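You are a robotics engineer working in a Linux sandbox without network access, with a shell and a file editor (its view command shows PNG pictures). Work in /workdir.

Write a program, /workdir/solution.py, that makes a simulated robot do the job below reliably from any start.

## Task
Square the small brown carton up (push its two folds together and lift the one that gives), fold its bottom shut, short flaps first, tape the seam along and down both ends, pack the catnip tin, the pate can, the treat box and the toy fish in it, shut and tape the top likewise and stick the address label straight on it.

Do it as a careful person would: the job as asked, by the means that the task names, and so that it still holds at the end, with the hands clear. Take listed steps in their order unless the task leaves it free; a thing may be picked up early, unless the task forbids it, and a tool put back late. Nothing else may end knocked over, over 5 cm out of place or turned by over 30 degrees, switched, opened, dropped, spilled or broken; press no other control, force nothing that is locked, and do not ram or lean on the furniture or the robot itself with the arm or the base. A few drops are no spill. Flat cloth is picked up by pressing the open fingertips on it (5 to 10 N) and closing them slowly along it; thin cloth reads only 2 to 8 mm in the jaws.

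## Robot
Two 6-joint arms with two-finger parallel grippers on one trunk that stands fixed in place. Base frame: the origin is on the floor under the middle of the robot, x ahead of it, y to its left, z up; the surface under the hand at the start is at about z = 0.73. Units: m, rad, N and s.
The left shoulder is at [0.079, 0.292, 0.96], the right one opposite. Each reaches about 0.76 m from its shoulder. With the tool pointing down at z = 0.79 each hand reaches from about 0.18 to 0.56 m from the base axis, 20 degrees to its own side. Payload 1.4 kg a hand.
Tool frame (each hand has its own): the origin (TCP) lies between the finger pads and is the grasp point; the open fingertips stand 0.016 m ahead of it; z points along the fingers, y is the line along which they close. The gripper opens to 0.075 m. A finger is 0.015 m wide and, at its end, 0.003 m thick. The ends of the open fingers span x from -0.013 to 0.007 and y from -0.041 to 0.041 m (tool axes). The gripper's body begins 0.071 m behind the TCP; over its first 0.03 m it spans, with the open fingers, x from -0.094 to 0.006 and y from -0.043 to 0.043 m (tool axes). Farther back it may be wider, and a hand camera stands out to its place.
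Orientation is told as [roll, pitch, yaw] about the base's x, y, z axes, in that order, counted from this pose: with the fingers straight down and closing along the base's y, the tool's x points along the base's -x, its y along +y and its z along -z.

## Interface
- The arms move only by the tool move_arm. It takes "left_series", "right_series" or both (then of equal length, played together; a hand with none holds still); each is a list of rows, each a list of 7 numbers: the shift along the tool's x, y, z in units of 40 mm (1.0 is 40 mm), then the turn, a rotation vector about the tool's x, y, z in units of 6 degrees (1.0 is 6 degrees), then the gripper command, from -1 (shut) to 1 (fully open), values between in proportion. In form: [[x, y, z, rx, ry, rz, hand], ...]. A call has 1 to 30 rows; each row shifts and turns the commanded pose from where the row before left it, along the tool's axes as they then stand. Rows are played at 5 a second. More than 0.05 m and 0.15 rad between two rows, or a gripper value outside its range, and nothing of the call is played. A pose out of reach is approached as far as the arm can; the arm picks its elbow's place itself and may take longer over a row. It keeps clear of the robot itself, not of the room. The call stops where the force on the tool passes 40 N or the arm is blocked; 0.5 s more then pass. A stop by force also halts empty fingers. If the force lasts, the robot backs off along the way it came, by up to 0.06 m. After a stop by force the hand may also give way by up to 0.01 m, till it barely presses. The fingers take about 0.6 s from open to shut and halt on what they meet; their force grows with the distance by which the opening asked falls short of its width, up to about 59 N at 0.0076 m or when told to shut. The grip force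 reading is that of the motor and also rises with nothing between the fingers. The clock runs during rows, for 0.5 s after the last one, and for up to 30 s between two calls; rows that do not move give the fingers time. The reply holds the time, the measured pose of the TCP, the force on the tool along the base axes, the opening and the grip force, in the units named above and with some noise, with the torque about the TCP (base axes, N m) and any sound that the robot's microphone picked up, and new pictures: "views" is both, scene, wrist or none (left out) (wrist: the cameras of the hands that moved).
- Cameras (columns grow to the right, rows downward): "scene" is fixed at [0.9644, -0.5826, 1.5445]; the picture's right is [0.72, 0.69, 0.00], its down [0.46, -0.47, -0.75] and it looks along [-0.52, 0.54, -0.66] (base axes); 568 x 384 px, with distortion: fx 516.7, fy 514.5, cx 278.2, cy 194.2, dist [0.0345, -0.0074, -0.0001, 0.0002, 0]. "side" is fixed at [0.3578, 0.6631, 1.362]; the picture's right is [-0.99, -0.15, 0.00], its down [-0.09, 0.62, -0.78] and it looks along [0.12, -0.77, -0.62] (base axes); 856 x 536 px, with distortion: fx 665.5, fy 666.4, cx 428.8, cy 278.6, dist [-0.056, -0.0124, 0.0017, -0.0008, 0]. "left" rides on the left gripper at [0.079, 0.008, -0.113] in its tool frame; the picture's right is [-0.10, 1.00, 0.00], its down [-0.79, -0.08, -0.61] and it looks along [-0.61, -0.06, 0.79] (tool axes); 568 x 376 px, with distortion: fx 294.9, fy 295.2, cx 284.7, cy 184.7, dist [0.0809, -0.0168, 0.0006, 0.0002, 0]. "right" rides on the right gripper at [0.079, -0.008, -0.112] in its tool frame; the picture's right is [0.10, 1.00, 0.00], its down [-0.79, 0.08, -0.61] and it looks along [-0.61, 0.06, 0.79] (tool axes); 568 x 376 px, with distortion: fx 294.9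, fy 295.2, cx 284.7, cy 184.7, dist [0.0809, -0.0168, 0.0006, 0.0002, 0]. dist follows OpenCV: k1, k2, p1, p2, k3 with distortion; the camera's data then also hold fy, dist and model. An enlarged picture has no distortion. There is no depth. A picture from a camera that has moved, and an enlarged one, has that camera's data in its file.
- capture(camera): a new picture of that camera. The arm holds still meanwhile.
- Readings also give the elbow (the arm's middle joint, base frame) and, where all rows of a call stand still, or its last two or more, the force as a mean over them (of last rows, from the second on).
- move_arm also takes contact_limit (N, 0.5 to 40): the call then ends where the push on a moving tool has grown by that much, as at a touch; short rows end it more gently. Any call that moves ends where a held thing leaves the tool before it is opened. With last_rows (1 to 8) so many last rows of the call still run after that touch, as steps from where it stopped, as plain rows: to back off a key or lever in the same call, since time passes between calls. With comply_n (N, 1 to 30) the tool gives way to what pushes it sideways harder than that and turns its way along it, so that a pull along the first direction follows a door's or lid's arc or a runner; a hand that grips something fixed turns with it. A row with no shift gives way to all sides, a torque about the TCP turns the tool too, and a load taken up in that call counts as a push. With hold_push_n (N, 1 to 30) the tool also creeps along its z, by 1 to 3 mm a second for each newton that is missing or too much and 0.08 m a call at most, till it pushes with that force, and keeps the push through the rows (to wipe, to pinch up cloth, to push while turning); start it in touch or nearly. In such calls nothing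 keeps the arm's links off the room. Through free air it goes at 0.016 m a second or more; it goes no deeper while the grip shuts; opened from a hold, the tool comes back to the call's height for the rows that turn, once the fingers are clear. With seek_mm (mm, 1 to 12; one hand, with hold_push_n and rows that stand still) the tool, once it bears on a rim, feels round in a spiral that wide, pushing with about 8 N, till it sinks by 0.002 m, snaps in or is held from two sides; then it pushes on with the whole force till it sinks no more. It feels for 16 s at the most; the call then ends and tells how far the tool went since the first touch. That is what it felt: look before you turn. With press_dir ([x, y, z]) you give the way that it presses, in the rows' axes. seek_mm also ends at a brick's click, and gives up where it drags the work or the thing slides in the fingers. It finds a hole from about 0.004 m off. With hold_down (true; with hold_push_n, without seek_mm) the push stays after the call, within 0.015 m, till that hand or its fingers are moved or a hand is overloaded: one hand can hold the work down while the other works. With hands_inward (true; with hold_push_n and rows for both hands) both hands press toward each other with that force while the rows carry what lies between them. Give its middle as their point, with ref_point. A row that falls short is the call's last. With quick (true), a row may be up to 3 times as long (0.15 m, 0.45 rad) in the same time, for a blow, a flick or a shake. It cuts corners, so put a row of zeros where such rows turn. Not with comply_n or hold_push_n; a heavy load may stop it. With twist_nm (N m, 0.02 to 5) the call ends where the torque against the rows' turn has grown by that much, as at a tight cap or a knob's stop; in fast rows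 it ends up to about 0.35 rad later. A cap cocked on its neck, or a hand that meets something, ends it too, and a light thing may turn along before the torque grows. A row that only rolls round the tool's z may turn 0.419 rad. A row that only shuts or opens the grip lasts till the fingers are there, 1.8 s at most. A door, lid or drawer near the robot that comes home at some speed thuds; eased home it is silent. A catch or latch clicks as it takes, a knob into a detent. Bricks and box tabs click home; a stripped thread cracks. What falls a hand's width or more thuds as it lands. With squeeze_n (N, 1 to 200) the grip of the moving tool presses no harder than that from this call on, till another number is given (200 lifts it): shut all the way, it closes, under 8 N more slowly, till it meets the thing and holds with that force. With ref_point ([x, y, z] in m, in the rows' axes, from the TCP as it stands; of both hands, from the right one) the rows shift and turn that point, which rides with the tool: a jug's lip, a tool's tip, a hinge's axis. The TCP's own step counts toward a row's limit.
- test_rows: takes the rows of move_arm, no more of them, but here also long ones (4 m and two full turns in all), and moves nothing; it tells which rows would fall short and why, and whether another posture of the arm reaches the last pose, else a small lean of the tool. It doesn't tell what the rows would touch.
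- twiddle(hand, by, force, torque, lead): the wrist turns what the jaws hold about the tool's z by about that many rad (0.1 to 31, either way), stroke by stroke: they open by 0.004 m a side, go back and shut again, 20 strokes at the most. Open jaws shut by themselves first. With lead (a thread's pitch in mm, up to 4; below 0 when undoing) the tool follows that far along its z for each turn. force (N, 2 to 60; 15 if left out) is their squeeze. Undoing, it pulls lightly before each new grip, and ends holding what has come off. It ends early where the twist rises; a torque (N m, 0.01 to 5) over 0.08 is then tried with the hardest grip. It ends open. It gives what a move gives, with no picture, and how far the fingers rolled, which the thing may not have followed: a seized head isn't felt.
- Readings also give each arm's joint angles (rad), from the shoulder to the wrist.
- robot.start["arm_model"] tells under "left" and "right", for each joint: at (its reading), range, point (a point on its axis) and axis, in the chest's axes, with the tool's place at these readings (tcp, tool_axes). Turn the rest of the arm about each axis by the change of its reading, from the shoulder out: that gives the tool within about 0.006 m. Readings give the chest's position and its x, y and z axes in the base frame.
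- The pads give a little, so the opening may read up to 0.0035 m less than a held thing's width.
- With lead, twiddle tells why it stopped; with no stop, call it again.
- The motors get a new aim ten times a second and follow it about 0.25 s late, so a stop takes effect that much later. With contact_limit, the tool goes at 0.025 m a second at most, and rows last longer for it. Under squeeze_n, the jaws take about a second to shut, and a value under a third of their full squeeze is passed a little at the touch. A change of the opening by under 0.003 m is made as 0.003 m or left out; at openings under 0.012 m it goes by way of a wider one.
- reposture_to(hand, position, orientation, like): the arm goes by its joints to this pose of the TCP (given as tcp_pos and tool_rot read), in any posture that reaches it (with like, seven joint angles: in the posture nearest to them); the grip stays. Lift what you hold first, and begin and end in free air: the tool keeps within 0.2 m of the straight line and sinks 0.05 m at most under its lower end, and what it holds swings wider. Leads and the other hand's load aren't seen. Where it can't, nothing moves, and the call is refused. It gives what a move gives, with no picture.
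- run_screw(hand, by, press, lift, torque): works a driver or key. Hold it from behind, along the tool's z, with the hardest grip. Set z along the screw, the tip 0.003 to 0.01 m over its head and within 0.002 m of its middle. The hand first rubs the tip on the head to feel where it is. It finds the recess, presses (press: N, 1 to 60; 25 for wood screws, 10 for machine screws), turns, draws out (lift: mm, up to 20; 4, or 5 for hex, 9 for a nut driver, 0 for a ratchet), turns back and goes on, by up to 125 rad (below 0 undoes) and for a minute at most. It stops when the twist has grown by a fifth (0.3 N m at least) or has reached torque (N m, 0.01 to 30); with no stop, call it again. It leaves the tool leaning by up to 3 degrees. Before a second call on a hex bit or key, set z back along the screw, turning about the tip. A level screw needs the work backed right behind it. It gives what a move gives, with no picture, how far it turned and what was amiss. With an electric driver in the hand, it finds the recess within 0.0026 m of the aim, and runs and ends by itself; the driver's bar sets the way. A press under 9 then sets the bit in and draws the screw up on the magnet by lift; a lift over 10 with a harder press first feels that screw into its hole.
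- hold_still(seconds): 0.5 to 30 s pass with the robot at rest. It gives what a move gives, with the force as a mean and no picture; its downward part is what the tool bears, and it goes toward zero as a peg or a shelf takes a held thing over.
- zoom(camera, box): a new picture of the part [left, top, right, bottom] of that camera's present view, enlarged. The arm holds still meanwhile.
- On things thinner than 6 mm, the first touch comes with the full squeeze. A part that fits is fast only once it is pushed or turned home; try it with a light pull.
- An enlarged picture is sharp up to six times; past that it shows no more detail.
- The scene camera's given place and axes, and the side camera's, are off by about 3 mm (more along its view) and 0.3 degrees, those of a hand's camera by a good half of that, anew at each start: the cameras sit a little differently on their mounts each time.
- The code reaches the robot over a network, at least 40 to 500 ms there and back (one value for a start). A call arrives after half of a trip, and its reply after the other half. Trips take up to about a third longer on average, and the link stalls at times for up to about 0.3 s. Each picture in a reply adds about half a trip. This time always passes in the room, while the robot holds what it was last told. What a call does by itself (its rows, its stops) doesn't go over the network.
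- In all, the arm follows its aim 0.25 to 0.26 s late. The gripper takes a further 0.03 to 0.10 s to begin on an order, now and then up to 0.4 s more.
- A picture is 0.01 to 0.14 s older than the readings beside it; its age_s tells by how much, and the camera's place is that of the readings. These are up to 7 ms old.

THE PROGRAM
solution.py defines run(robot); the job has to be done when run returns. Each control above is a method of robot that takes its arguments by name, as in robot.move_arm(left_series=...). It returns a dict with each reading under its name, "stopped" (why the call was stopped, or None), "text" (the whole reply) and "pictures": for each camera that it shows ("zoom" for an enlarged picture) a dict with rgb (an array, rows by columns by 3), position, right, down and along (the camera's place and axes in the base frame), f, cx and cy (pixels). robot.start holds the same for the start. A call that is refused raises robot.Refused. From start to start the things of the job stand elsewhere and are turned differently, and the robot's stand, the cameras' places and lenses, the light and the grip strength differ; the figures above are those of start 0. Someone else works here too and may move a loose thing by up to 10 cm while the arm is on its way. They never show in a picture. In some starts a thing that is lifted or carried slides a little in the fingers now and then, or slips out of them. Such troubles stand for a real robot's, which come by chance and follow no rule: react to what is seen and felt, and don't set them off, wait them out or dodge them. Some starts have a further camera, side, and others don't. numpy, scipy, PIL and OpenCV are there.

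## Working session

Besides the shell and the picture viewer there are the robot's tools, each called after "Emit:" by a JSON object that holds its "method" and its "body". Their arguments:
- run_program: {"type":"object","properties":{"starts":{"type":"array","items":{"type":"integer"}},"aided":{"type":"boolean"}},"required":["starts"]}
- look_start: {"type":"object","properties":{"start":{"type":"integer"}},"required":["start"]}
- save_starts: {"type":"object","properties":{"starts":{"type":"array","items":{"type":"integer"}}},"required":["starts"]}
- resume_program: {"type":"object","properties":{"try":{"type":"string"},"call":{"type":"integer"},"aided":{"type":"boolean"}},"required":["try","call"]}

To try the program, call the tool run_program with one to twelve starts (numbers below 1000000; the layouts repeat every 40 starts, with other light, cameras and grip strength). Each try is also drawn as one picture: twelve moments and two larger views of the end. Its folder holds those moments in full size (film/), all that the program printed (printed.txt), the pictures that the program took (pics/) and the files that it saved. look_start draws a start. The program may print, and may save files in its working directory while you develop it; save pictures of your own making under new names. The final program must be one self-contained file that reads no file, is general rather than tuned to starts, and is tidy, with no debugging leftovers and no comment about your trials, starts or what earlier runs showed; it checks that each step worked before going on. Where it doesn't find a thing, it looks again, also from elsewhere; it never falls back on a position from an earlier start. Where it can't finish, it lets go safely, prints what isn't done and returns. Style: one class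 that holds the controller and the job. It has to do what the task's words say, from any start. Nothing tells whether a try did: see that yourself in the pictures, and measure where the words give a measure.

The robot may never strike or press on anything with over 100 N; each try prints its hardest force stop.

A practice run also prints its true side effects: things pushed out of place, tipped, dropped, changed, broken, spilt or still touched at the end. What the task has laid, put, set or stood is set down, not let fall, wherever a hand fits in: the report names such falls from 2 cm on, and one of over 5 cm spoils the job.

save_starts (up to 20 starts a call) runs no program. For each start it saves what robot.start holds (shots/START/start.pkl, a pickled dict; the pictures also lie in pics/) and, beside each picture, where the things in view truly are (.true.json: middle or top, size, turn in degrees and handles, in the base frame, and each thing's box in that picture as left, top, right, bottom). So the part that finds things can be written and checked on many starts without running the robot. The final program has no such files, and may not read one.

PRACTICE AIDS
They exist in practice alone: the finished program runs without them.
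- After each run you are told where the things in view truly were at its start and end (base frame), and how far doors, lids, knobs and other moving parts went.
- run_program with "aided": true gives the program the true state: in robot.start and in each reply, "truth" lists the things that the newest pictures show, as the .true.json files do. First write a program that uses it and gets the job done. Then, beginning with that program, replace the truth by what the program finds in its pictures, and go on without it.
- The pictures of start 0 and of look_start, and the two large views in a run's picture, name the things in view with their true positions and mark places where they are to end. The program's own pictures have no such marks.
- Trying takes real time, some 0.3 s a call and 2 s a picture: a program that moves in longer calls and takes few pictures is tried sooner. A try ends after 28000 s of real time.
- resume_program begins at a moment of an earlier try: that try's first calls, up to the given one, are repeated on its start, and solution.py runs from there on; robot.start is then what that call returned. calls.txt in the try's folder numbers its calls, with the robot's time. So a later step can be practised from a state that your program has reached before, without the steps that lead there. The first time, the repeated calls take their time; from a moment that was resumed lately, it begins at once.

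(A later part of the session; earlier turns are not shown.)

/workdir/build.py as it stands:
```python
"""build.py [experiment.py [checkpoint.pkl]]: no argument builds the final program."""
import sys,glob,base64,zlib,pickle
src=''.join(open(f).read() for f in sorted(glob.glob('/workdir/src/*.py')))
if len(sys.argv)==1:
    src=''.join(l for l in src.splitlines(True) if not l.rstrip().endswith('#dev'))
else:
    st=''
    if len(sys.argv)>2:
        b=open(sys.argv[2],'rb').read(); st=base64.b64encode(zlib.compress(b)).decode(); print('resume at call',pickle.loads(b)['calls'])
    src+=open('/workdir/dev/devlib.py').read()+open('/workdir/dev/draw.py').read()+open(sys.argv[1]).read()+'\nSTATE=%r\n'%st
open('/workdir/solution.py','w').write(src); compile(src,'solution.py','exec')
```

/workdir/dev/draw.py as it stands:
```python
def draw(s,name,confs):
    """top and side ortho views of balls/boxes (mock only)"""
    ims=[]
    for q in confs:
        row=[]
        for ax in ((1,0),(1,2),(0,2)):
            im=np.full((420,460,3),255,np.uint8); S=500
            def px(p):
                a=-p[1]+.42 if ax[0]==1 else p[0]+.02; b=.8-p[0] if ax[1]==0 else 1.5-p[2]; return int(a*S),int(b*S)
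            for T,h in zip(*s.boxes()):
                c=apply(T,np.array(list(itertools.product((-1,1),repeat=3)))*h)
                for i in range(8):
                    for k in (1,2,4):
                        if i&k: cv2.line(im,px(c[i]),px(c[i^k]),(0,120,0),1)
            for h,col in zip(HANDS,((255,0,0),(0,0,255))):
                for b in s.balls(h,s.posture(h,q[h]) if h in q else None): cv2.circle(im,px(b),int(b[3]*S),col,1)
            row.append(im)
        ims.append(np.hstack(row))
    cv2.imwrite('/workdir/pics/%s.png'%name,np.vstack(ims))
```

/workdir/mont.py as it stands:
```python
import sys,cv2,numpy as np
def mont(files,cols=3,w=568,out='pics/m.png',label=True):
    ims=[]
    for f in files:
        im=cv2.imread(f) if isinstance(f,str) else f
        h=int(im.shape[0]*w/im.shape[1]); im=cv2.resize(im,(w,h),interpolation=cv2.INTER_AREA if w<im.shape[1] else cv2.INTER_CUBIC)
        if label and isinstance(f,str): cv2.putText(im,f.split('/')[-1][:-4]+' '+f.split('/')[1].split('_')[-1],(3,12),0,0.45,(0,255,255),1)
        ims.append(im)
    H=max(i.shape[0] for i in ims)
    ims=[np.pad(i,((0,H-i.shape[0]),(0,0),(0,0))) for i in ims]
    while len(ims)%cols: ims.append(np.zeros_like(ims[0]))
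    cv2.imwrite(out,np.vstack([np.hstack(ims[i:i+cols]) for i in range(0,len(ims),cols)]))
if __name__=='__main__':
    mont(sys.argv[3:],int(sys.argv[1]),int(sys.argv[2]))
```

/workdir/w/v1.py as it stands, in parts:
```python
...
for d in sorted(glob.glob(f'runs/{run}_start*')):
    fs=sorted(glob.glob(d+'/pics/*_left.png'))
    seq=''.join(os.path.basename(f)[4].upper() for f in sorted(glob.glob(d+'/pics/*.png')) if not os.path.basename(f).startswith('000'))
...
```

View /workdir/pics/m.png

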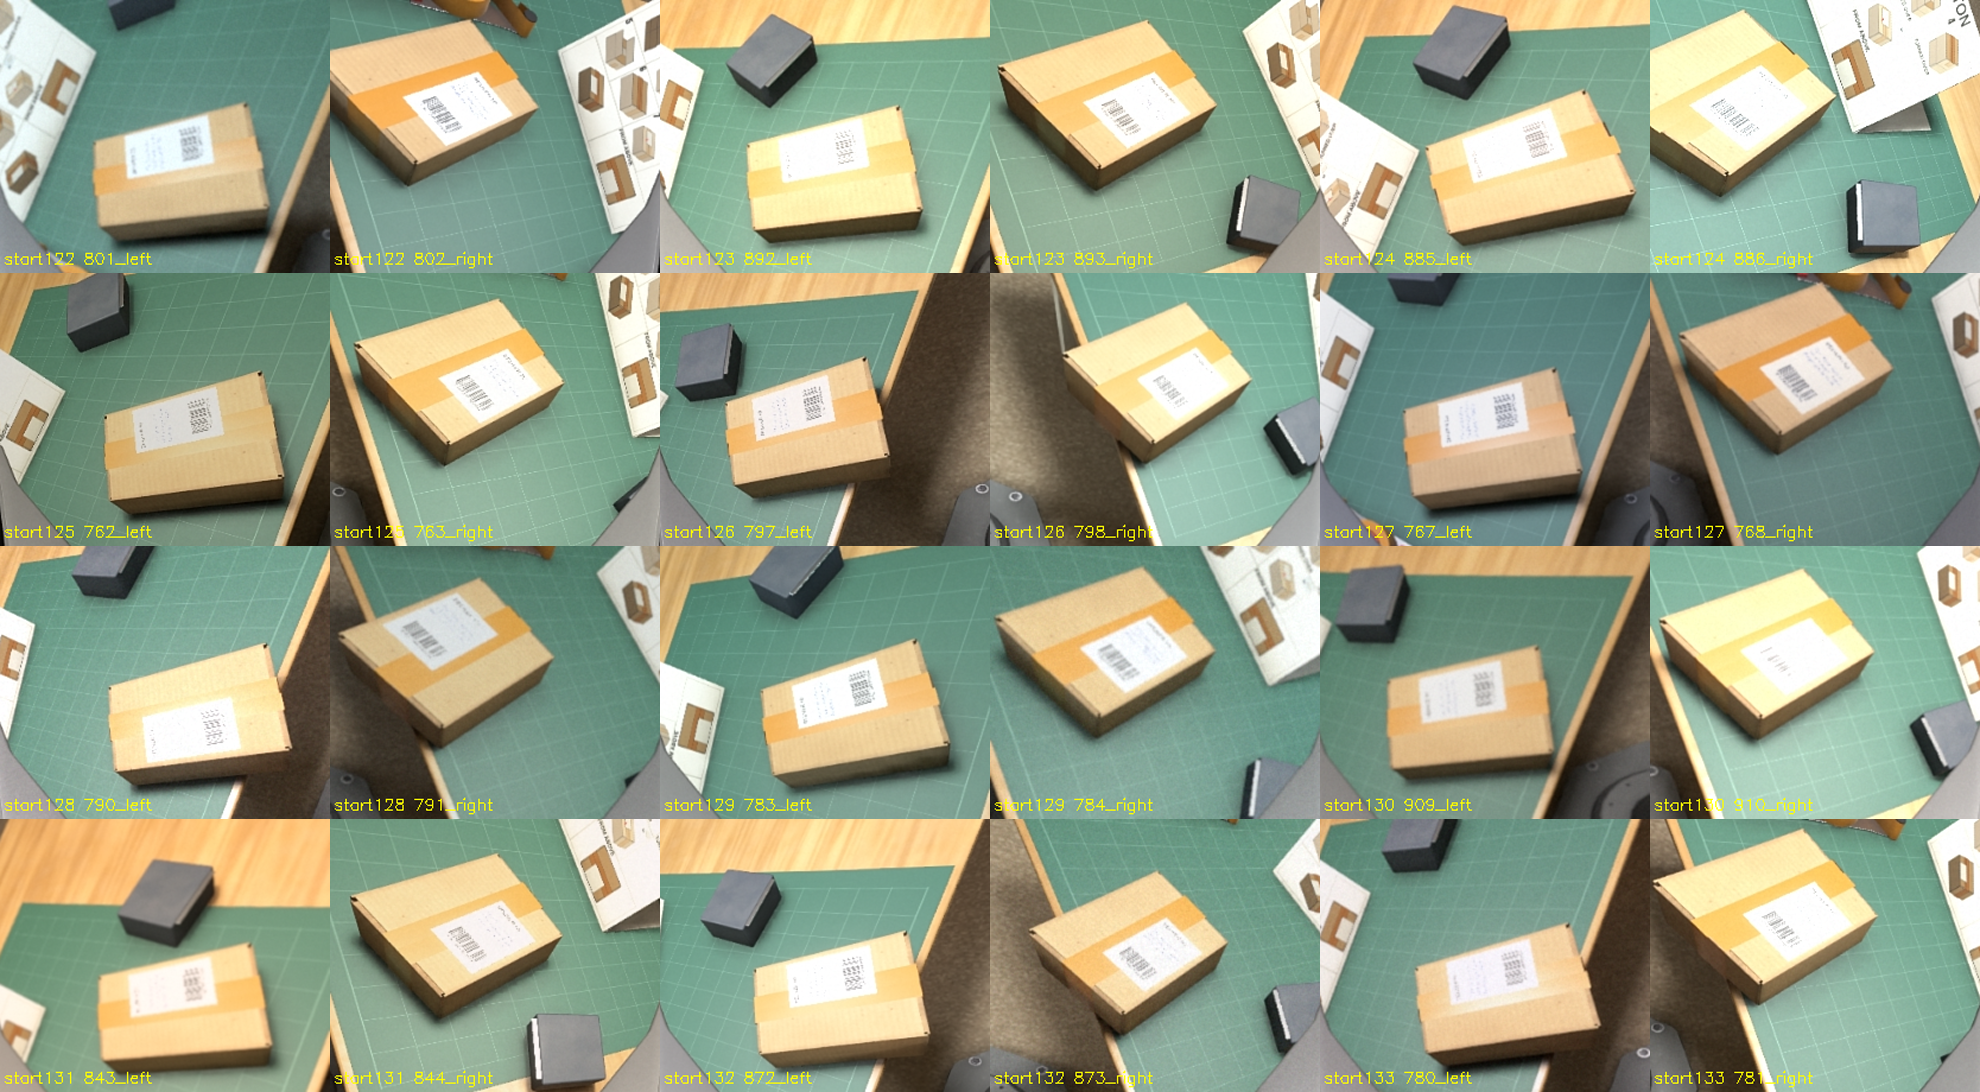

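View /workdir/runs/079_start132/film.png

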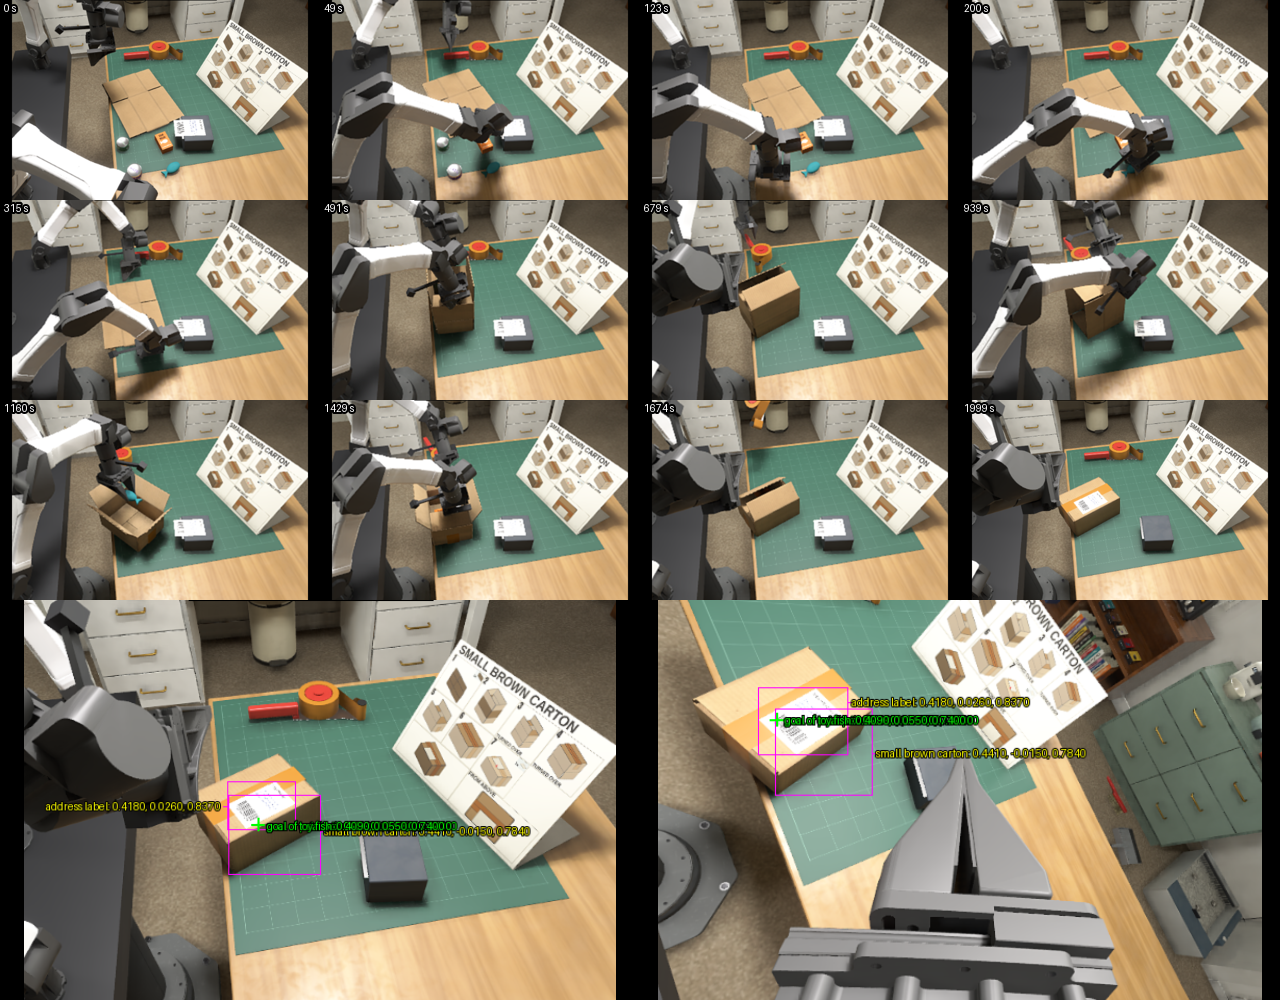

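```bash
cd /workdir && head -5 runs/079_start132/calls.txt | cut -c1-250; sed -n 380,384p runs/079_start132/calls.txt | cut -c1-250; for d in runs/079_start*; do echo "$d: $(grep -ci 'thud' $d/calls.txt) thud, $(grep -ci 'left the tool' $d/calls.txt) left, $(grep -ci 'snap' $d/calls.txt) snap, $(grep -ci 'stopped' $d/calls.txt) stop, $(grep -ci 'hold_still' $d/calls.txt) hold, $(grep -ci 'refus' $d/calls.txt) refused, $(grep -ci 'reposture' $d/calls.txt) rep"; done; grep -i "stopped\|refus" runs/079_start*/calls.txt | cut -c1-220 | head -40
```

```text
1 6.5 s move_arm
2 7.5 s move_arm
3 8.6 s move_arm
4 11.7 s move_arm
5 12.6 s move_arm
380 868.4 s move_arm
381 869.5 s move_arm
382 870.7 s move_arm
383 871.9 s move_arm
384 872.9 s move_arm
runs/079_start122: 0 thud, 0 left, 0 snap, 0 stop, 11 hold, 0 refused, 0 rep
runs/079_start123: 0 thud, 0 left, 0 snap, 0 stop, 10 hold, 0 refused, 0 rep
runs/079_start124: 0 thud, 0 left, 0 snap, 0 stop, 9 hold, 0 refused, 4 rep
runs/079_start125: 0 thud, 0 left, 0 snap, 0 stop, 10 hold, 0 refused, 0 rep
runs/079_start126: 0 thud, 0 left, 0 snap, 0 stop, 9 hold, 0 refused, 0 rep
runs/079_start127: 0 thud, 0 left, 0 snap, 0 stop, 9 hold, 0 refused, 0 rep
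runs/079_start128: 0 thud, 0 left, 0 snap, 0 stop, 9 hold, 0 refused, 0 rep
runs/079_start129: 0 thud, 0 left, 0 snap, 0 stop, 9 hold, 0 refused, 0 rep
runs/079_start130: 0 thud, 0 left, 0 snap, 0 stop, 9 hold, 0 refused, 0 rep
runs/079_start131: 0 thud, 0 left, 0 snap, 0 stop, 10 hold, 0 refused, 0 rep
runs/079_start132: 0 thud, 0 left, 0 snap, 0 stop, 10 hold, 0 refused, 0 rep
runs/079_start133: 0 thud, 0 left, 0 snap, 0 stop, 9 hold, 0 refused, 0 rep
```

```bash
cd /workdir && for n in 122 123 124 130 131 132; do echo "== $n"; ls runs/079_start$n/pics/*.png | xargs -n1 basename | sed 's/_left.png/L/; s/_right.png/R/' | awk -F'[LR]' '$1>300' | tr '\n' ' '; echo; grep -n "hold_still\|reposture" runs/079_start$n/calls.txt | cut -d: -f2 | awk '{printf "%s:%s:%s ", $1,int($2),substr($4,1,3)}'; echo; done; grep -n "hold_still" src/*.py
```

```text
== 122
302L 303R 362L 363R 377L 378R 391L 392R 401L 402R 416L 417R 431L 432R 434R 441L 457L 458R 460R 466L 473R 475L 476R 478R 486L 499L 500R 502R 507L 520L 521R 523R 529L 535R 537L 538R 541R 551L 567L 568R 581L 582R 609L 610R 628L 629R 640L 641R 670L 671R 675L 686L 687R 745L 746R 749L 764L 766L 767R 770R 781L 794L 795R 801L 802R 
132:269:hol 166:352:hol 183:398:hol 242:540:hol 363:814:hol 377:864:hol 419:964:hol 479:1103:hol 549:1265:hol 567:1312:hol 608:1416:hol 
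== 123
303L 304R 322L 323R 325L 337L 341L 342R 353L 354R 388L 389R 392L 401L 402R 458L 459R 474L 475R 488L 489R 497L 498R 512L 513R 527L 528R 530R 537L 545R 547R 550R 552L 553R 555R 568L 569R 572R 578L 591L 592R 594R 603L 618L 619R 621R 629L 643L 644R 646R 653L 667L 668R 679L 680R 708L 709R 726L 727R 738L 739R 768L 769R 772L 781L 782R 837L 838R 841L 856L 858L 859R 862R 873L 884L 885R 892L 893R 
220:554:hol 256:647:hol 273:698:hol 336:856:hol 453:1160:hol 467:1214:hol 485:1260:hol 643:1662:hol 661:1713:hol 702:1825:hol 
== 124
318L 319R 331L 332R 334L 344L 345R 398L 399R 400L 401R 404L 413L 414R 471L 472R 485L 486R 499L 500R 509L 510R 524L 525R 536L 537R 551L 552R 562L 563R 565R 570L 587L 588R 590R 597L 610L 611R 615R 624L 636L 638R 640R 648L 659L 660R 671L 672R 699L 700R 716L 717R 728L 729R 756L 757R 759L 771L 772R 829L 830R 833L 850L 852L 853R 855R 867L 878L 879R 885L 886R 
99:256:rep 100:258:rep 103:261:rep 104:263:rep 158:396:hol 193:500:hol 210:555:hol 269:720:hol 464:1241:hol 489:1335:hol 633:1741:hol 650:1793:hol 689:1913:hol 
== 130
313L 314R 317L 330L 331R 368L 369R 371L 383L 384R 417L 418R 421L 435L 436R 493L 494R 507L 508R 520L 521R 529L 530R 546L 547R 561L 562R 572L 573R 577R 585L 599L 600R 603R 609L 624L 625R 628R 633L 646L 647R 649R 657L 669L 670R 682L 683R 712L 713R 728L 729R 740L 741R 767L 769R 771L 786L 787R 789L 801L 802R 856L 857R 861L 874L 876L 877R 880R 891L 902L 903R 909L 910R 
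145:381:hol 186:486:hol 203:537:hol 266:702:hol 487:1272:hol 501:1328:hol 648:1724:hol 664:1774:hol 702:1889:hol 
== 131
301R 311L 312R 346L 347R 349L 359L 369L 371L 382L 383R 444L 445R 458L 459R 470L 471R 480L 481R 495L 496R 510L 511R 514R 520L 535L 536R 540R 545L 558L 559R 563R 565R 567L 568R 571R 577L 591L 592R 596R 604L 621L 622R 632L 633R 660L 661R 677L 678R 689L 690R 718L 719R 721L 730L 731R 788L 789R 792L 806L 808L 809R 811R 820L 836L 837R 843L 844R 
106:253:hol 153:365:hol 211:522:hol 229:579:hol 295:753:hol 436:1113:hol 450:1168:hol 596:1564:hol 612:1615:hol 652:1732:hol 
== 132
322L 323R 327L 337L 347L 350L 359L 371L 374L 389L 390R 451L 452R 466L 467R 481L 482R 490L 491R 505L 506R 520L 521R 523R 529L 543L 544R 548R 557L 570L 571R 573R 579L 592L 593R 596R 604L 619L 620R 630L 631R 659L 660R 677L 678R 688L 689R 719L 720R 722L 733L 743L 746L 757L 758R 813L 814R 817L 834L 836L 837R 840R 851L 865L 866R 872L 873R 
80:185:hol 153:349:hol 189:440:hol 206:490:hol 274:652:hol 447:1060:hol 461:1111:hol 596:1451:hol 613:1501:hol 654:1611:hol 
src/50_control.py:99:                self.reply = self.robot.hold_still(seconds=1)
src/75_carton.py:208:        self.robot.hold_still(seconds=SETTING)
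src/75_carton.py:454:        self.robot.hold_still(seconds=SETTING)
src/75_carton.py:539:        self.robot.hold_still(seconds=SETTING)
src/75_carton.py:573:        self.robot.hold_still(seconds=SETTING)
```

```bash
cd /workdir && P=runs/079_start; python3 mont.py 5 390 ${P}122/pics/460_right.png ${P}122/pics/466_left.png ${P}122/pics/473_right.png ${P}122/pics/475_left.png ${P}122/pics/478_right.png  ${P}123/pics/530_right.png ${P}123/pics/537_left.png ${P}123/pics/545_right.png ${P}123/pics/550_right.png ${P}123/pics/568_left.png ${P}131/pics/540_right.png ${P}131/pics/558_left.png ${P}131/pics/563_right.png ${P}131/pics/565_right.png ${P}131/pics/621_left.png ${P}130/pics/330_left.png ${P}130/pics/368_left.png ${P}130/pics/417_left.png ${P}130/pics/418_right.png ${P}130/pics/494_right.png ${P}124/pics/344_left.png ${P}124/pics/398_left.png ${P}124/pics/399_right.png ${P}124/pics/471_left.png ${P}124/pics/472_right.png
```

```text
(no output)
```

View /workdir/pics/m.png

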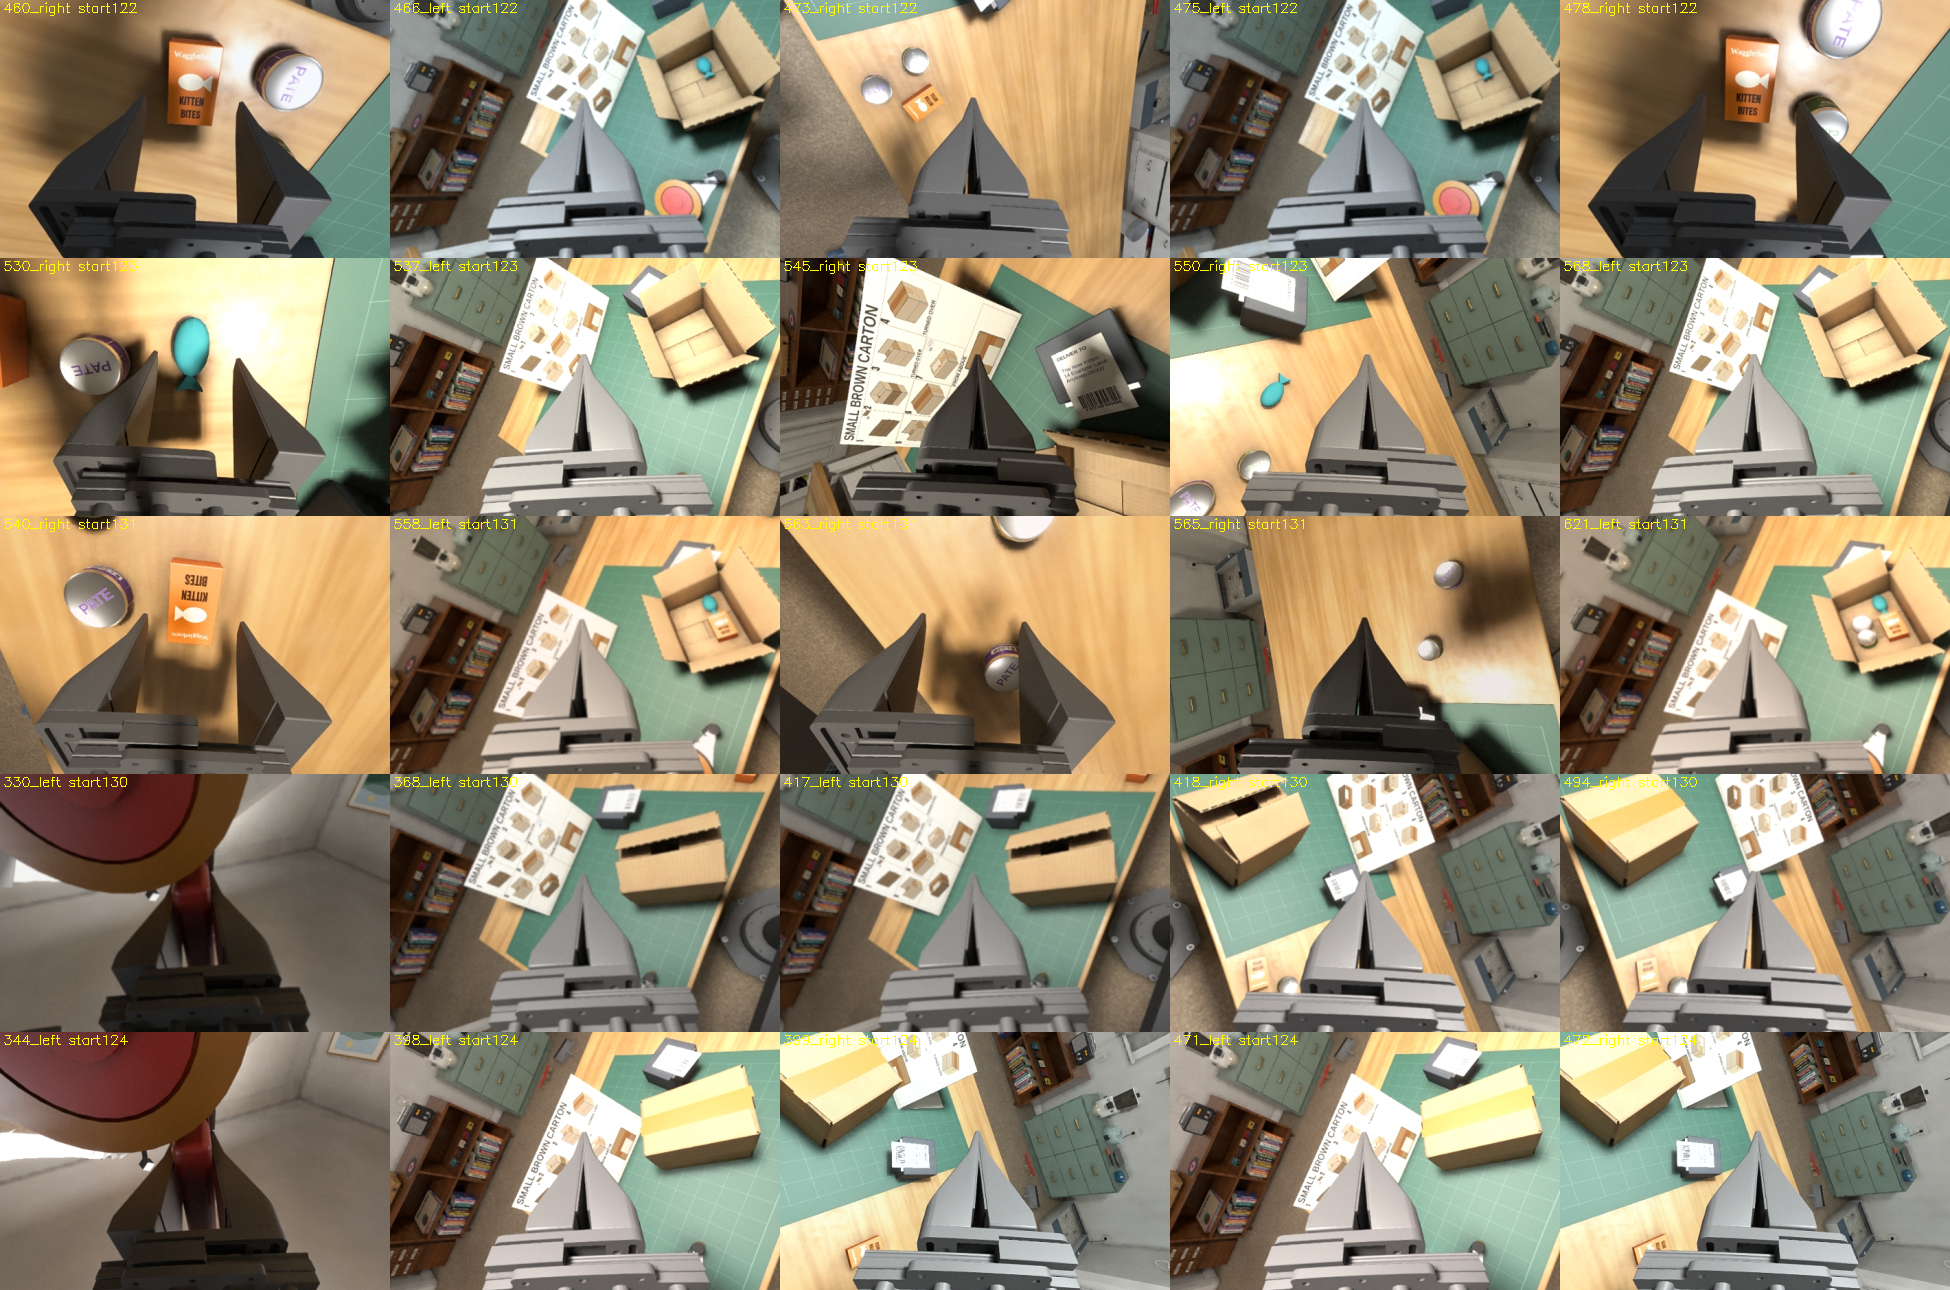

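```bash
cd /workdir && cat > w/v3.py <<'E'
import sys
run,a,b=sys.argv[1],int(sys.argv[2]),int(sys.argv[3])
L=[l.split() for l in open(f'runs/{run}/calls.txt')]
t=0; out=''
for l in L:
    n=int(l[0]); d=float(l[1])-t; t=float(l[1])
    if a<=n<=b: out+=(f'\n{n}[{l[3][:4]}] ' if l[3]!='move_arm' else f'{d:.1f} ')
print(out)
E
python3 w/v3.py 079_start130 280 460; python3 w/v3.py 079_start124 95 106;  python3 w/v3.py 079_start124 305 440
```

```text
3.1 1.8 1.5 8.7 3.7 1.1 1.1 1.0 1.7 6.5 1.1 1.5 1.3 3.7 2.9 2.3 1.1 2.5 1.1 1.1 1.1 1.5 1.1 1.3 1.3 1.4 1.4 1.4 1.5 1.3 1.1 3.1 6.8 7.3 2.9 1.1 1.1 1.7 1.6 1.3 1.5 1.5 5.0 1.3 1.7 8.5 1.1 1.9 2.1 1.1 3.3 1.3 1.5 8.7 3.1 1.0 1.3 1.1 1.6 6.6 1.1 1.5 1.3 3.7 2.9 2.4 1.3 2.5 1.2 1.1 1.1 1.4 1.2 1.2 1.3 1.3 1.3 1.3 1.3 1.3 1.4 3.1 6.7 7.3 2.9 1.8 1.5 1.5 1.5 5.2 1.3 1.7 8.5 1.0 6.5 1.1 1.1 2.1 1.1 3.3 1.4 1.2 1.5 8.7 3.1 1.3 1.1 1.1 4.0 6.7 1.2 1.1 1.5 1.4 3.8 2.9 2.3 1.1 2.5 1.1 1.1 1.0 1.6 1.0 1.3 1.4 1.3 1.3 1.3 1.3 1.3 1.4 1.3 1.3 1.3 2.9 2.1 1.5 1.7 2.3 2.3 2.3 1.9 1.7 1.5 1.3 1.4 1.3 1.2 1.3 1.3 1.4 2.4 2.9 1.9 6.9 1.3 6.1 1.8 1.1 1.5 1.4 5.2 1.3 3.3 9.3 5.9 1.5 1.1 1.1 1.5 4.2 5.4 2.2 3.8 5.3 1.5 5.7 8.8 3.5 1.9 
1.1 2.3 2.2 1.2 
99[repo] 
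100[repo] 1.4 1.2 
103[repo] 
104[repo] 1.4 3.0 
2.9 2.5 1.2 2.7 1.2 1.1 1.4 1.6 1.4 1.4 1.5 1.4 1.5 1.4 1.4 1.4 1.4 1.4 1.4 1.4 3.2 2.1 1.5 1.9 2.5 2.4 2.4 2.1 1.9 1.8 1.3 1.4 1.4 1.2 1.4 1.8 2.5 7.1 1.9 7.0 1.9 1.7 1.6 1.6 5.0 1.4 1.6 2.0 1.5 9.5 1.2 2.3 2.2 3.9 1.4 1.6 9.1 2.6 1.2 1.2 1.8 6.9 1.3 1.5 1.4 3.8 3.0 2.5 1.2 2.6 1.3 1.1 1.4 1.6 1.1 1.5 1.5 1.4 1.5 1.4 1.5 1.3 1.4 1.4 1.4 1.4 3.1 2.0 1.7 1.9 2.3 2.5 2.4 2.0 1.8 1.7 1.5 1.4 1.5 1.3 1.4 1.4 1.4 2.9 3.0 1.8 7.0 1.8 6.1 1.2 1.8 1.2 2.4 1.6 5.5 1.6 1.7 5.6 6.4 1.7 1.2 1.2 1.6 4.1 5.5 2.0 3.4 5.7 1.7 1.8 8.6 4.2 1.9 2.2 1.6 2.1 
```

```bash
cd /workdir && cat dev/f1.py | head -40; python3 - <<'E'
import cv2,numpy as np
from mont import mont
T=[]
for n,f,c in [(130,'331_right',np.s_[0:200,0:240]),(130,'369_right',np.s_[0:200,0:240]),(130,'418_right',np.s_[0:200,0:240]),(130,'494_right',np.s_[0:200,0:240]),(130,'508_right',np.s_[0:250,0:300]),(130,'507_left',np.s_[0:250,268:568]),(130,'521_right',np.s_[0:250,0:300]),(130,'520_left',np.s_[0:250,268:568]),
  (124,'486_right',np.s_[0:250,0:300]),(124,'485_left',np.s_[0:250,268:568]),(124,'500_right',np.s_[0:250,0:300]),(124,'499_left',np.s_[0:250,268:568])]:
    im=cv2.imread(f'runs/079_start{n}/pics/{f}.png')[c]; im=(255*(im/255.)**0.7).astype(np.uint8)
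    cv2.putText(im,f'{n} {f}',(3,im.shape[0]-6),0,0.45,(0,255,255),1); T.append(im)
mont(T,4,480)
E
```

```text
def experiment(s):
    import time; t0=time.time()
    s.watch=(); s.step=getattr(s,'step',0)
    while s.step<min(len(s.steps()),LAST):
        f=s.steps()[s.step][1]; n=f.__name__
        if n=='turn_over': s.end='top'; s.carton_seen=not MOCK
        if MOCK: print(n)
        f(); s.step+=1; s.mark('%d'%s.step); s.note('DONE',n,'real %.0f cpu %.0f'%(time.time()-t0,time.process_time()))
    s.watch=('address label','','red tape gun'); s.snap('done',s.things[CARTON][:3,3],.4)
LAST=99
def noisy(name,mean,sd):
    f=getattr(Packer,name)
    def g(s,*a):
        r=f(s,*a)
        if MOCK and NOISE:
            e=NOISE*RNG.normal(mean,sd); K=s.things[CARTON]; M=level(*(K[:2,3]+e[:2]/1000),0,np.radians(e[2]))@pose(-K[:3,3]*(1,1,0))
            for k in [n for n in SIZE if s.is_packed(n)]+[CARTON]: s.remember(k,M@s.things[k])
        return r
    setattr(Dev,name,g)
for a in (('drag_flat',(0,0,0),(9,10,4)),('push_folds',(0,-22,0),(5,7,2)),('tip_up',(-10,0,-2),(6,6,3)),('shift_carton',(0,0,0),(5,5,2)),('slide_carton',(0,0,0),(5,5,2)),('roll_over',(-5,0,0),(5,5,3)),
          ('fold_pair',(6,0,-1),(4,4,2)),('crease',(5,0,0),(3,3,2)),('spread_pair',(5,0,0),(4,4,2))): noisy(*a)
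```

View /workdir/pics/m.png

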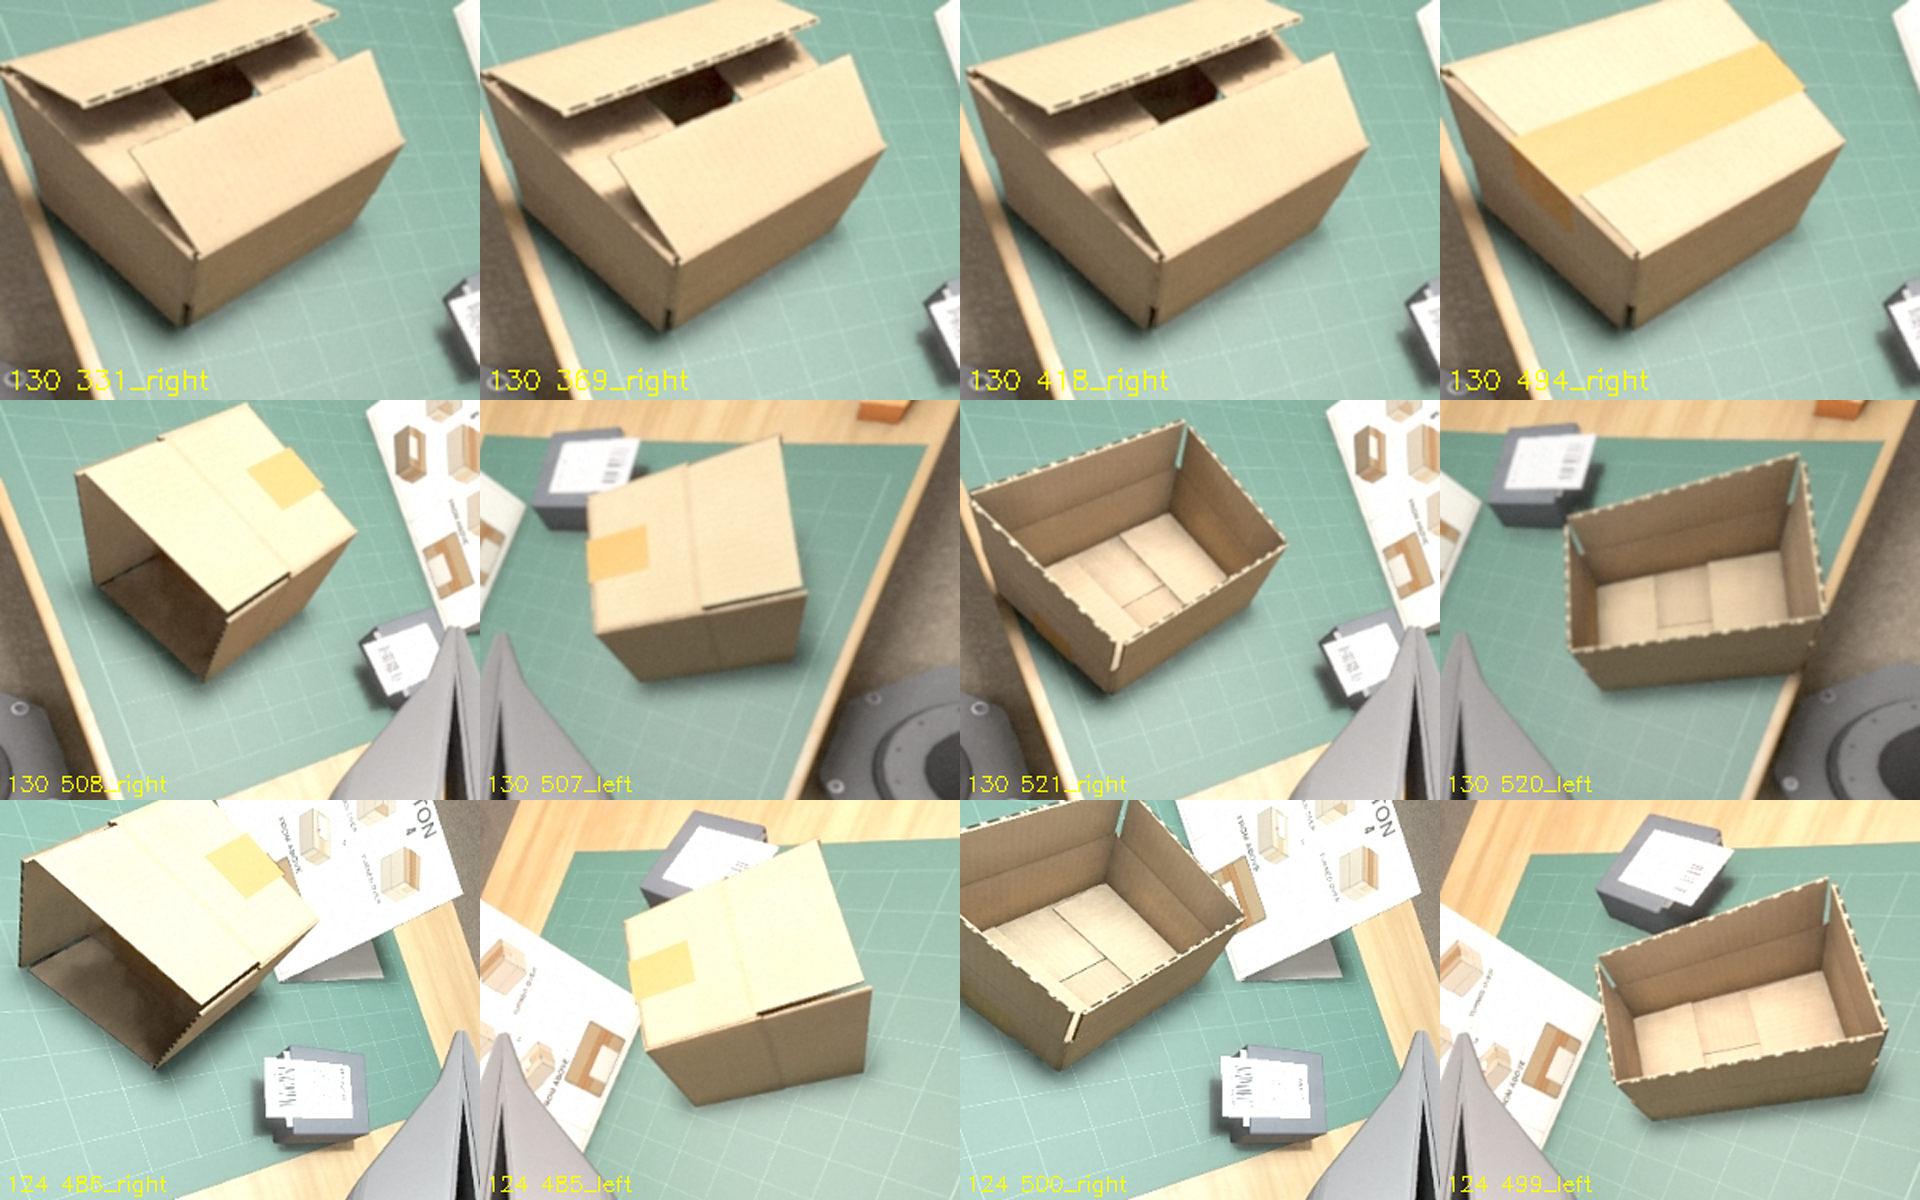

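```bash
cd /workdir
python3 build.py dev/f1.py
```

```text
(no output)
```

Emit:
{"method": "run_program", "body": {"starts": [130,124]}}

```text
start 130: the program ran to its end; ended at 2089 s after 848 calls; force stops 0; side effects: none; picture: runs/080_start130/film.png
truly, at the start (base frame, m): small brown carton middle [0.483, 0.185, 0.734], turned -106.0 degrees; catnip tin middle [0.403, -0.113, 0.75], turned 77.0 degrees; small brown carton inside top [0.44, 0.197, 0.81], turned -106.0 degrees; pate can middle [0.391, -0.215, 0.747], turned 114.0 degrees; treat box middle [0.67, 0.013, 0.748], turned -162.0 degrees; toy fish middle [0.302, -0.079, 0.743], turned -103.0 degrees; address label middle [0.64, -0.14, 0.807], turned -84.0 degrees; small brown carton front bottom flap middle [0.398, 0.21, 0.734], turned to 0.0 degrees (shut 90.0, open 0.0); small brown carton back bottom flap middle [0.355, 0.066, 0.743], turned to 0.0 degrees (shut 90.0, open 0.0); small brown carton left bottom flap middle [0.41, 0.238, 0.74], turned to 0.0 degrees (shut 90.0, open 0.0); small brown carton left wall middle [0.491, 0.214, 0.74], turned to 2.0 degrees (shut 90.0, open 0.0); small brown carton back wall middle [0.441, 0.041, 0.743], turned to 178.0 degrees (shut 90.0, open 0.0); small brown carton left top flap middle [0.573, 0.19, 0.74], turned to 0.0 degrees (shut 90.0, open 0.0); small brown carton front top flap middle [0.568, 0.16, 0.734], turned to 0.0 degrees (shut 90.0, open 0.0); small brown carton back top flap middle [0.526, 0.016, 0.743], turned to 0.0 degrees (shut 90.0, open 0.0); small brown carton right top flap middle [0.514, -0.012, 0.736], turned to -0.0 degrees (shut 90.0, open 0.0)
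truly, at the end (base frame, m): small brown carton middle [0.45, -0.02, 0.784], turned -155.0 degrees; catnip tin middle [0.457, 0.029, 0.757], turned 41.0 degrees; address label middle [0.427, 0.024, 0.837], turned -65.0 degrees
truly, parts that move: small brown carton front bottom flap turns from 90 (shut) to 0 (open) degrees: 0 at the start, -13 to 90.5 on the way, 90 at the end; small brown carton back bottom flap turns from 90 (shut) to 0 (open) degrees: 0 at the start, -16.6 to 90.5 on the way, 90 at the end; small brown carton left bottom flap turns from 90 (shut) to 0 (open) degrees: 0 at the start, 0 to 154.9 on the way, 89.7 at the end; small brown carton left wall turns from 90 (shut) to 0 (open) degrees: 2 at the start, 2 to 135 on the way, 90.5 at the end; small brown carton back wall turns from 90 (shut) to 0 (open) degrees: 178 at the start, 45 to 178 on the way, 89.5 at the end; small brown carton left top flap turns from 90 (shut) to 0 (open) degrees: 0 at the start, -62.9 to 155.1 on the way, 93.2 at the end; small brown carton front top flap turns from 90 (shut) to 0 (open) degrees: 0 at the start, -59.9 to 90.5 on the way, 90.4 at the end; small brown carton back top flap turns from 90 (shut) to 0 (open) degrees: 0 at the start, -61.8 to 90.5 on the way, 90.4 at the end

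start 124: the program ran to its end; ended at 2356 s after 905 calls; force stops 1, the hardest at 40 N; side effects: none; picture: runs/080_start124/film.png
truly, at the start (base frame, m): small brown carton middle [0.353, 0.236, 0.734], turned -74.0 degrees; catnip tin middle [0.214, 0.108, 0.75], turned -174.0 degrees; small brown carton inside top [0.31, 0.223, 0.81], turned -74.0 degrees; pate can middle [0.276, -0.156, 0.747], turned -6.0 degrees; treat box middle [0.433, -0.081, 0.748], turned 174.0 degrees; toy fish middle [0.375, -0.194, 0.743], turned 116.0 degrees; address label middle [0.532, -0.157, 0.807], turned -107.0 degrees; small brown carton left wall middle [0.345, 0.265, 0.74], turned to 2.0 degrees (shut 90.0, open 0.0); small brown carton left bottom flap middle [0.263, 0.241, 0.74], turned to 0.0 degrees (shut 90.0, open 0.0); small brown carton front bottom flap middle [0.268, 0.211, 0.734], turned to 0.0 degrees (shut 90.0, open 0.0); small brown carton left top flap middle [0.426, 0.288, 0.74], turned to 0.0 degrees (shut 90.0, open 0.0); small brown carton front top flap middle [0.438, 0.261, 0.734], turned to 0.0 degrees (shut 90.0, open 0.0); small brown carton back wall middle [0.395, 0.092, 0.743], turned to 178.0 degrees (shut 90.0, open 0.0); small brown carton back bottom flap middle [0.31, 0.067, 0.743], turned to 0.0 degrees (shut 90.0, open 0.0); small brown carton right wall middle [0.404, 0.063, 0.736], turned to 2.0 degrees (shut 90.0, open 0.0); small brown carton back top flap middle [0.481, 0.117, 0.743], turned to 0.0 degrees (shut 90.0, open 0.0)
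truly, at the end (base frame, m): small brown carton middle [0.437, -0.03, 0.784], turned -153.0 degrees; catnip tin middle [0.439, 0.02, 0.757], turned 175.0 degrees; pate can middle [0.393, -0.005, 0.754], turned 160.0 degrees; treat box middle [0.398, 0.076, 0.754], turned -62.0 degrees; toy fish middle [0.332, 0.041, 0.75], turned -152.0 degrees; address label middle [0.41, 0.011, 0.837], turned -64.0 degrees
truly, parts that move: small brown carton left wall turns from 90 (shut) to 0 (open) degrees: 2 at the start, 2 to 135 on the way, 87.7 at the end; small brown carton left bottom flap turns from 90 (shut) to 0 (open) degrees: 0 at the start, 0 to 156.5 on the way, 89.7 at the end; small brown carton front bottom flap turns from 90 (shut) to 0 (open) degrees: 0 at the start, 0 to 90.5 on the way, 90 at the end; small brown carton left top flap turns from 90 (shut) to 0 (open) degrees: 0 at the start, -62.1 to 155.6 on the way, 94.1 at the end; small brown carton front top flap turns from 90 (shut) to 0 (open) degrees: 0 at the start, -60.5 to 90.4 on the way, 90.4 at the end; small brown carton back wall turns from 90 (shut) to 0 (open) degrees: 178 at the start, 45 to 178 on the way, 92.3 at the end; small brown carton back bottom flap turns from 90 (shut) to 0 (open) degrees: 0 at the start, -18.1 to 90.4 on the way, 90 at the end; small brown carton right wall turns from 90 (shut) to 0 (open) degrees: 2 at the start, 2 to 135 on the way, 87.7 at the end
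```

```bash
cd /workdir && python3 build.py && cmp solution.py dev/final_079.py && echo "final in place"; cat sm.sh nt.sh; grep -h "TROUBLE\|laid to\|STOP\|stopped" runs/080_start130/notes.txt | cut -c1-200; echo ---; grep -h "TROUBLE\|laid to\|STOP\|stopped" runs/080_start124/notes.txt | cut -c1-260
```

```text
final in place
#!/bin/sh
# sm.sh RUN: one compact line per event of each start
for d in $(ls -d runs/$1_start* | sort -t t -k3 -n); do echo "== $d: $(grep DONE $d/notes.txt | tail -1)"; grep -E "TROUBLE|FAIL${2:+|$2}" $d/notes.txt | grep -v "too much" | sed -E 's/ (require|check_hold|send) <//g; s/ < achieve.*//; s/line [0-9]+, in //g; s/ < experiment < run//; s/^\[([0-9]+) [0-9]+s\]/\1/; s/TROUBLE //; s/; the commanded pose is now the measured one//' | cut -c1-${3:-170}; done
nt () 
{ 
    awk -v a=$2 -v b=$3 '{n=substr($1,2)+0} n>=a&&n<=b' runs/$1/notes.txt | sed -E 's/^\[([0-9]+) [0-9]+s\]/\1/' | grep -v -E "^[0-9]+ (SNAP|roll )" | cut -c1-${4:-130}
}
[191 448s] TEXT stopped in row 4 (left hand): the held thing left the tool; the commanded pose is now the measured one
[228 517s] TROUBLE a flap does not give fold < fold_pair < g < fold < achieve
[257 608s] TEXT stopped in row 2 (right hand): the held thing left the tool; the commanded pose is now the measured one
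[399 928s] laid to 0.177 True
[432 1020s] TEXT stopped in row 4 (left hand): the held thing left the tool; the commanded pose is now the measured one
[648 1619s] TEXT stopped in row 2 (left hand): the held thing left the tool; the commanded pose is now the measured one
[769 1891s] laid to 0.177 True
---
[171 428s] TEXT stopped in row 5 (right hand): the held thing left the tool; the commanded pose is now the measured one
[221 557s] TEXT stopped in row 2 (left hand): the held thing left the tool; the commanded pose is now the measured one
[341 856s] TROUBLE the roller has left its way require < roll < tape_seam < achieve
[429 1060s] laid to 0.177 True
[460 1154s] TEXT stopped in row 4 (left hand): the held thing left the tool; the commanded pose is now the measured one
[684 1808s] TEXT stopped in row 2 (left hand): the held thing left the tool; the commanded pose is now the measured one
[687 1812s] TEXT stopped in row 2 (left hand): the held thing left the tool; the commanded pose is now the measured one
[772 2046s] TEXT stopped in row 2 (left hand): the force on the tool passed its limit at 40 N (the readings are from after the stop); the commanded pose is now the measured one
[829 2156s] laid to 0.177 True
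```

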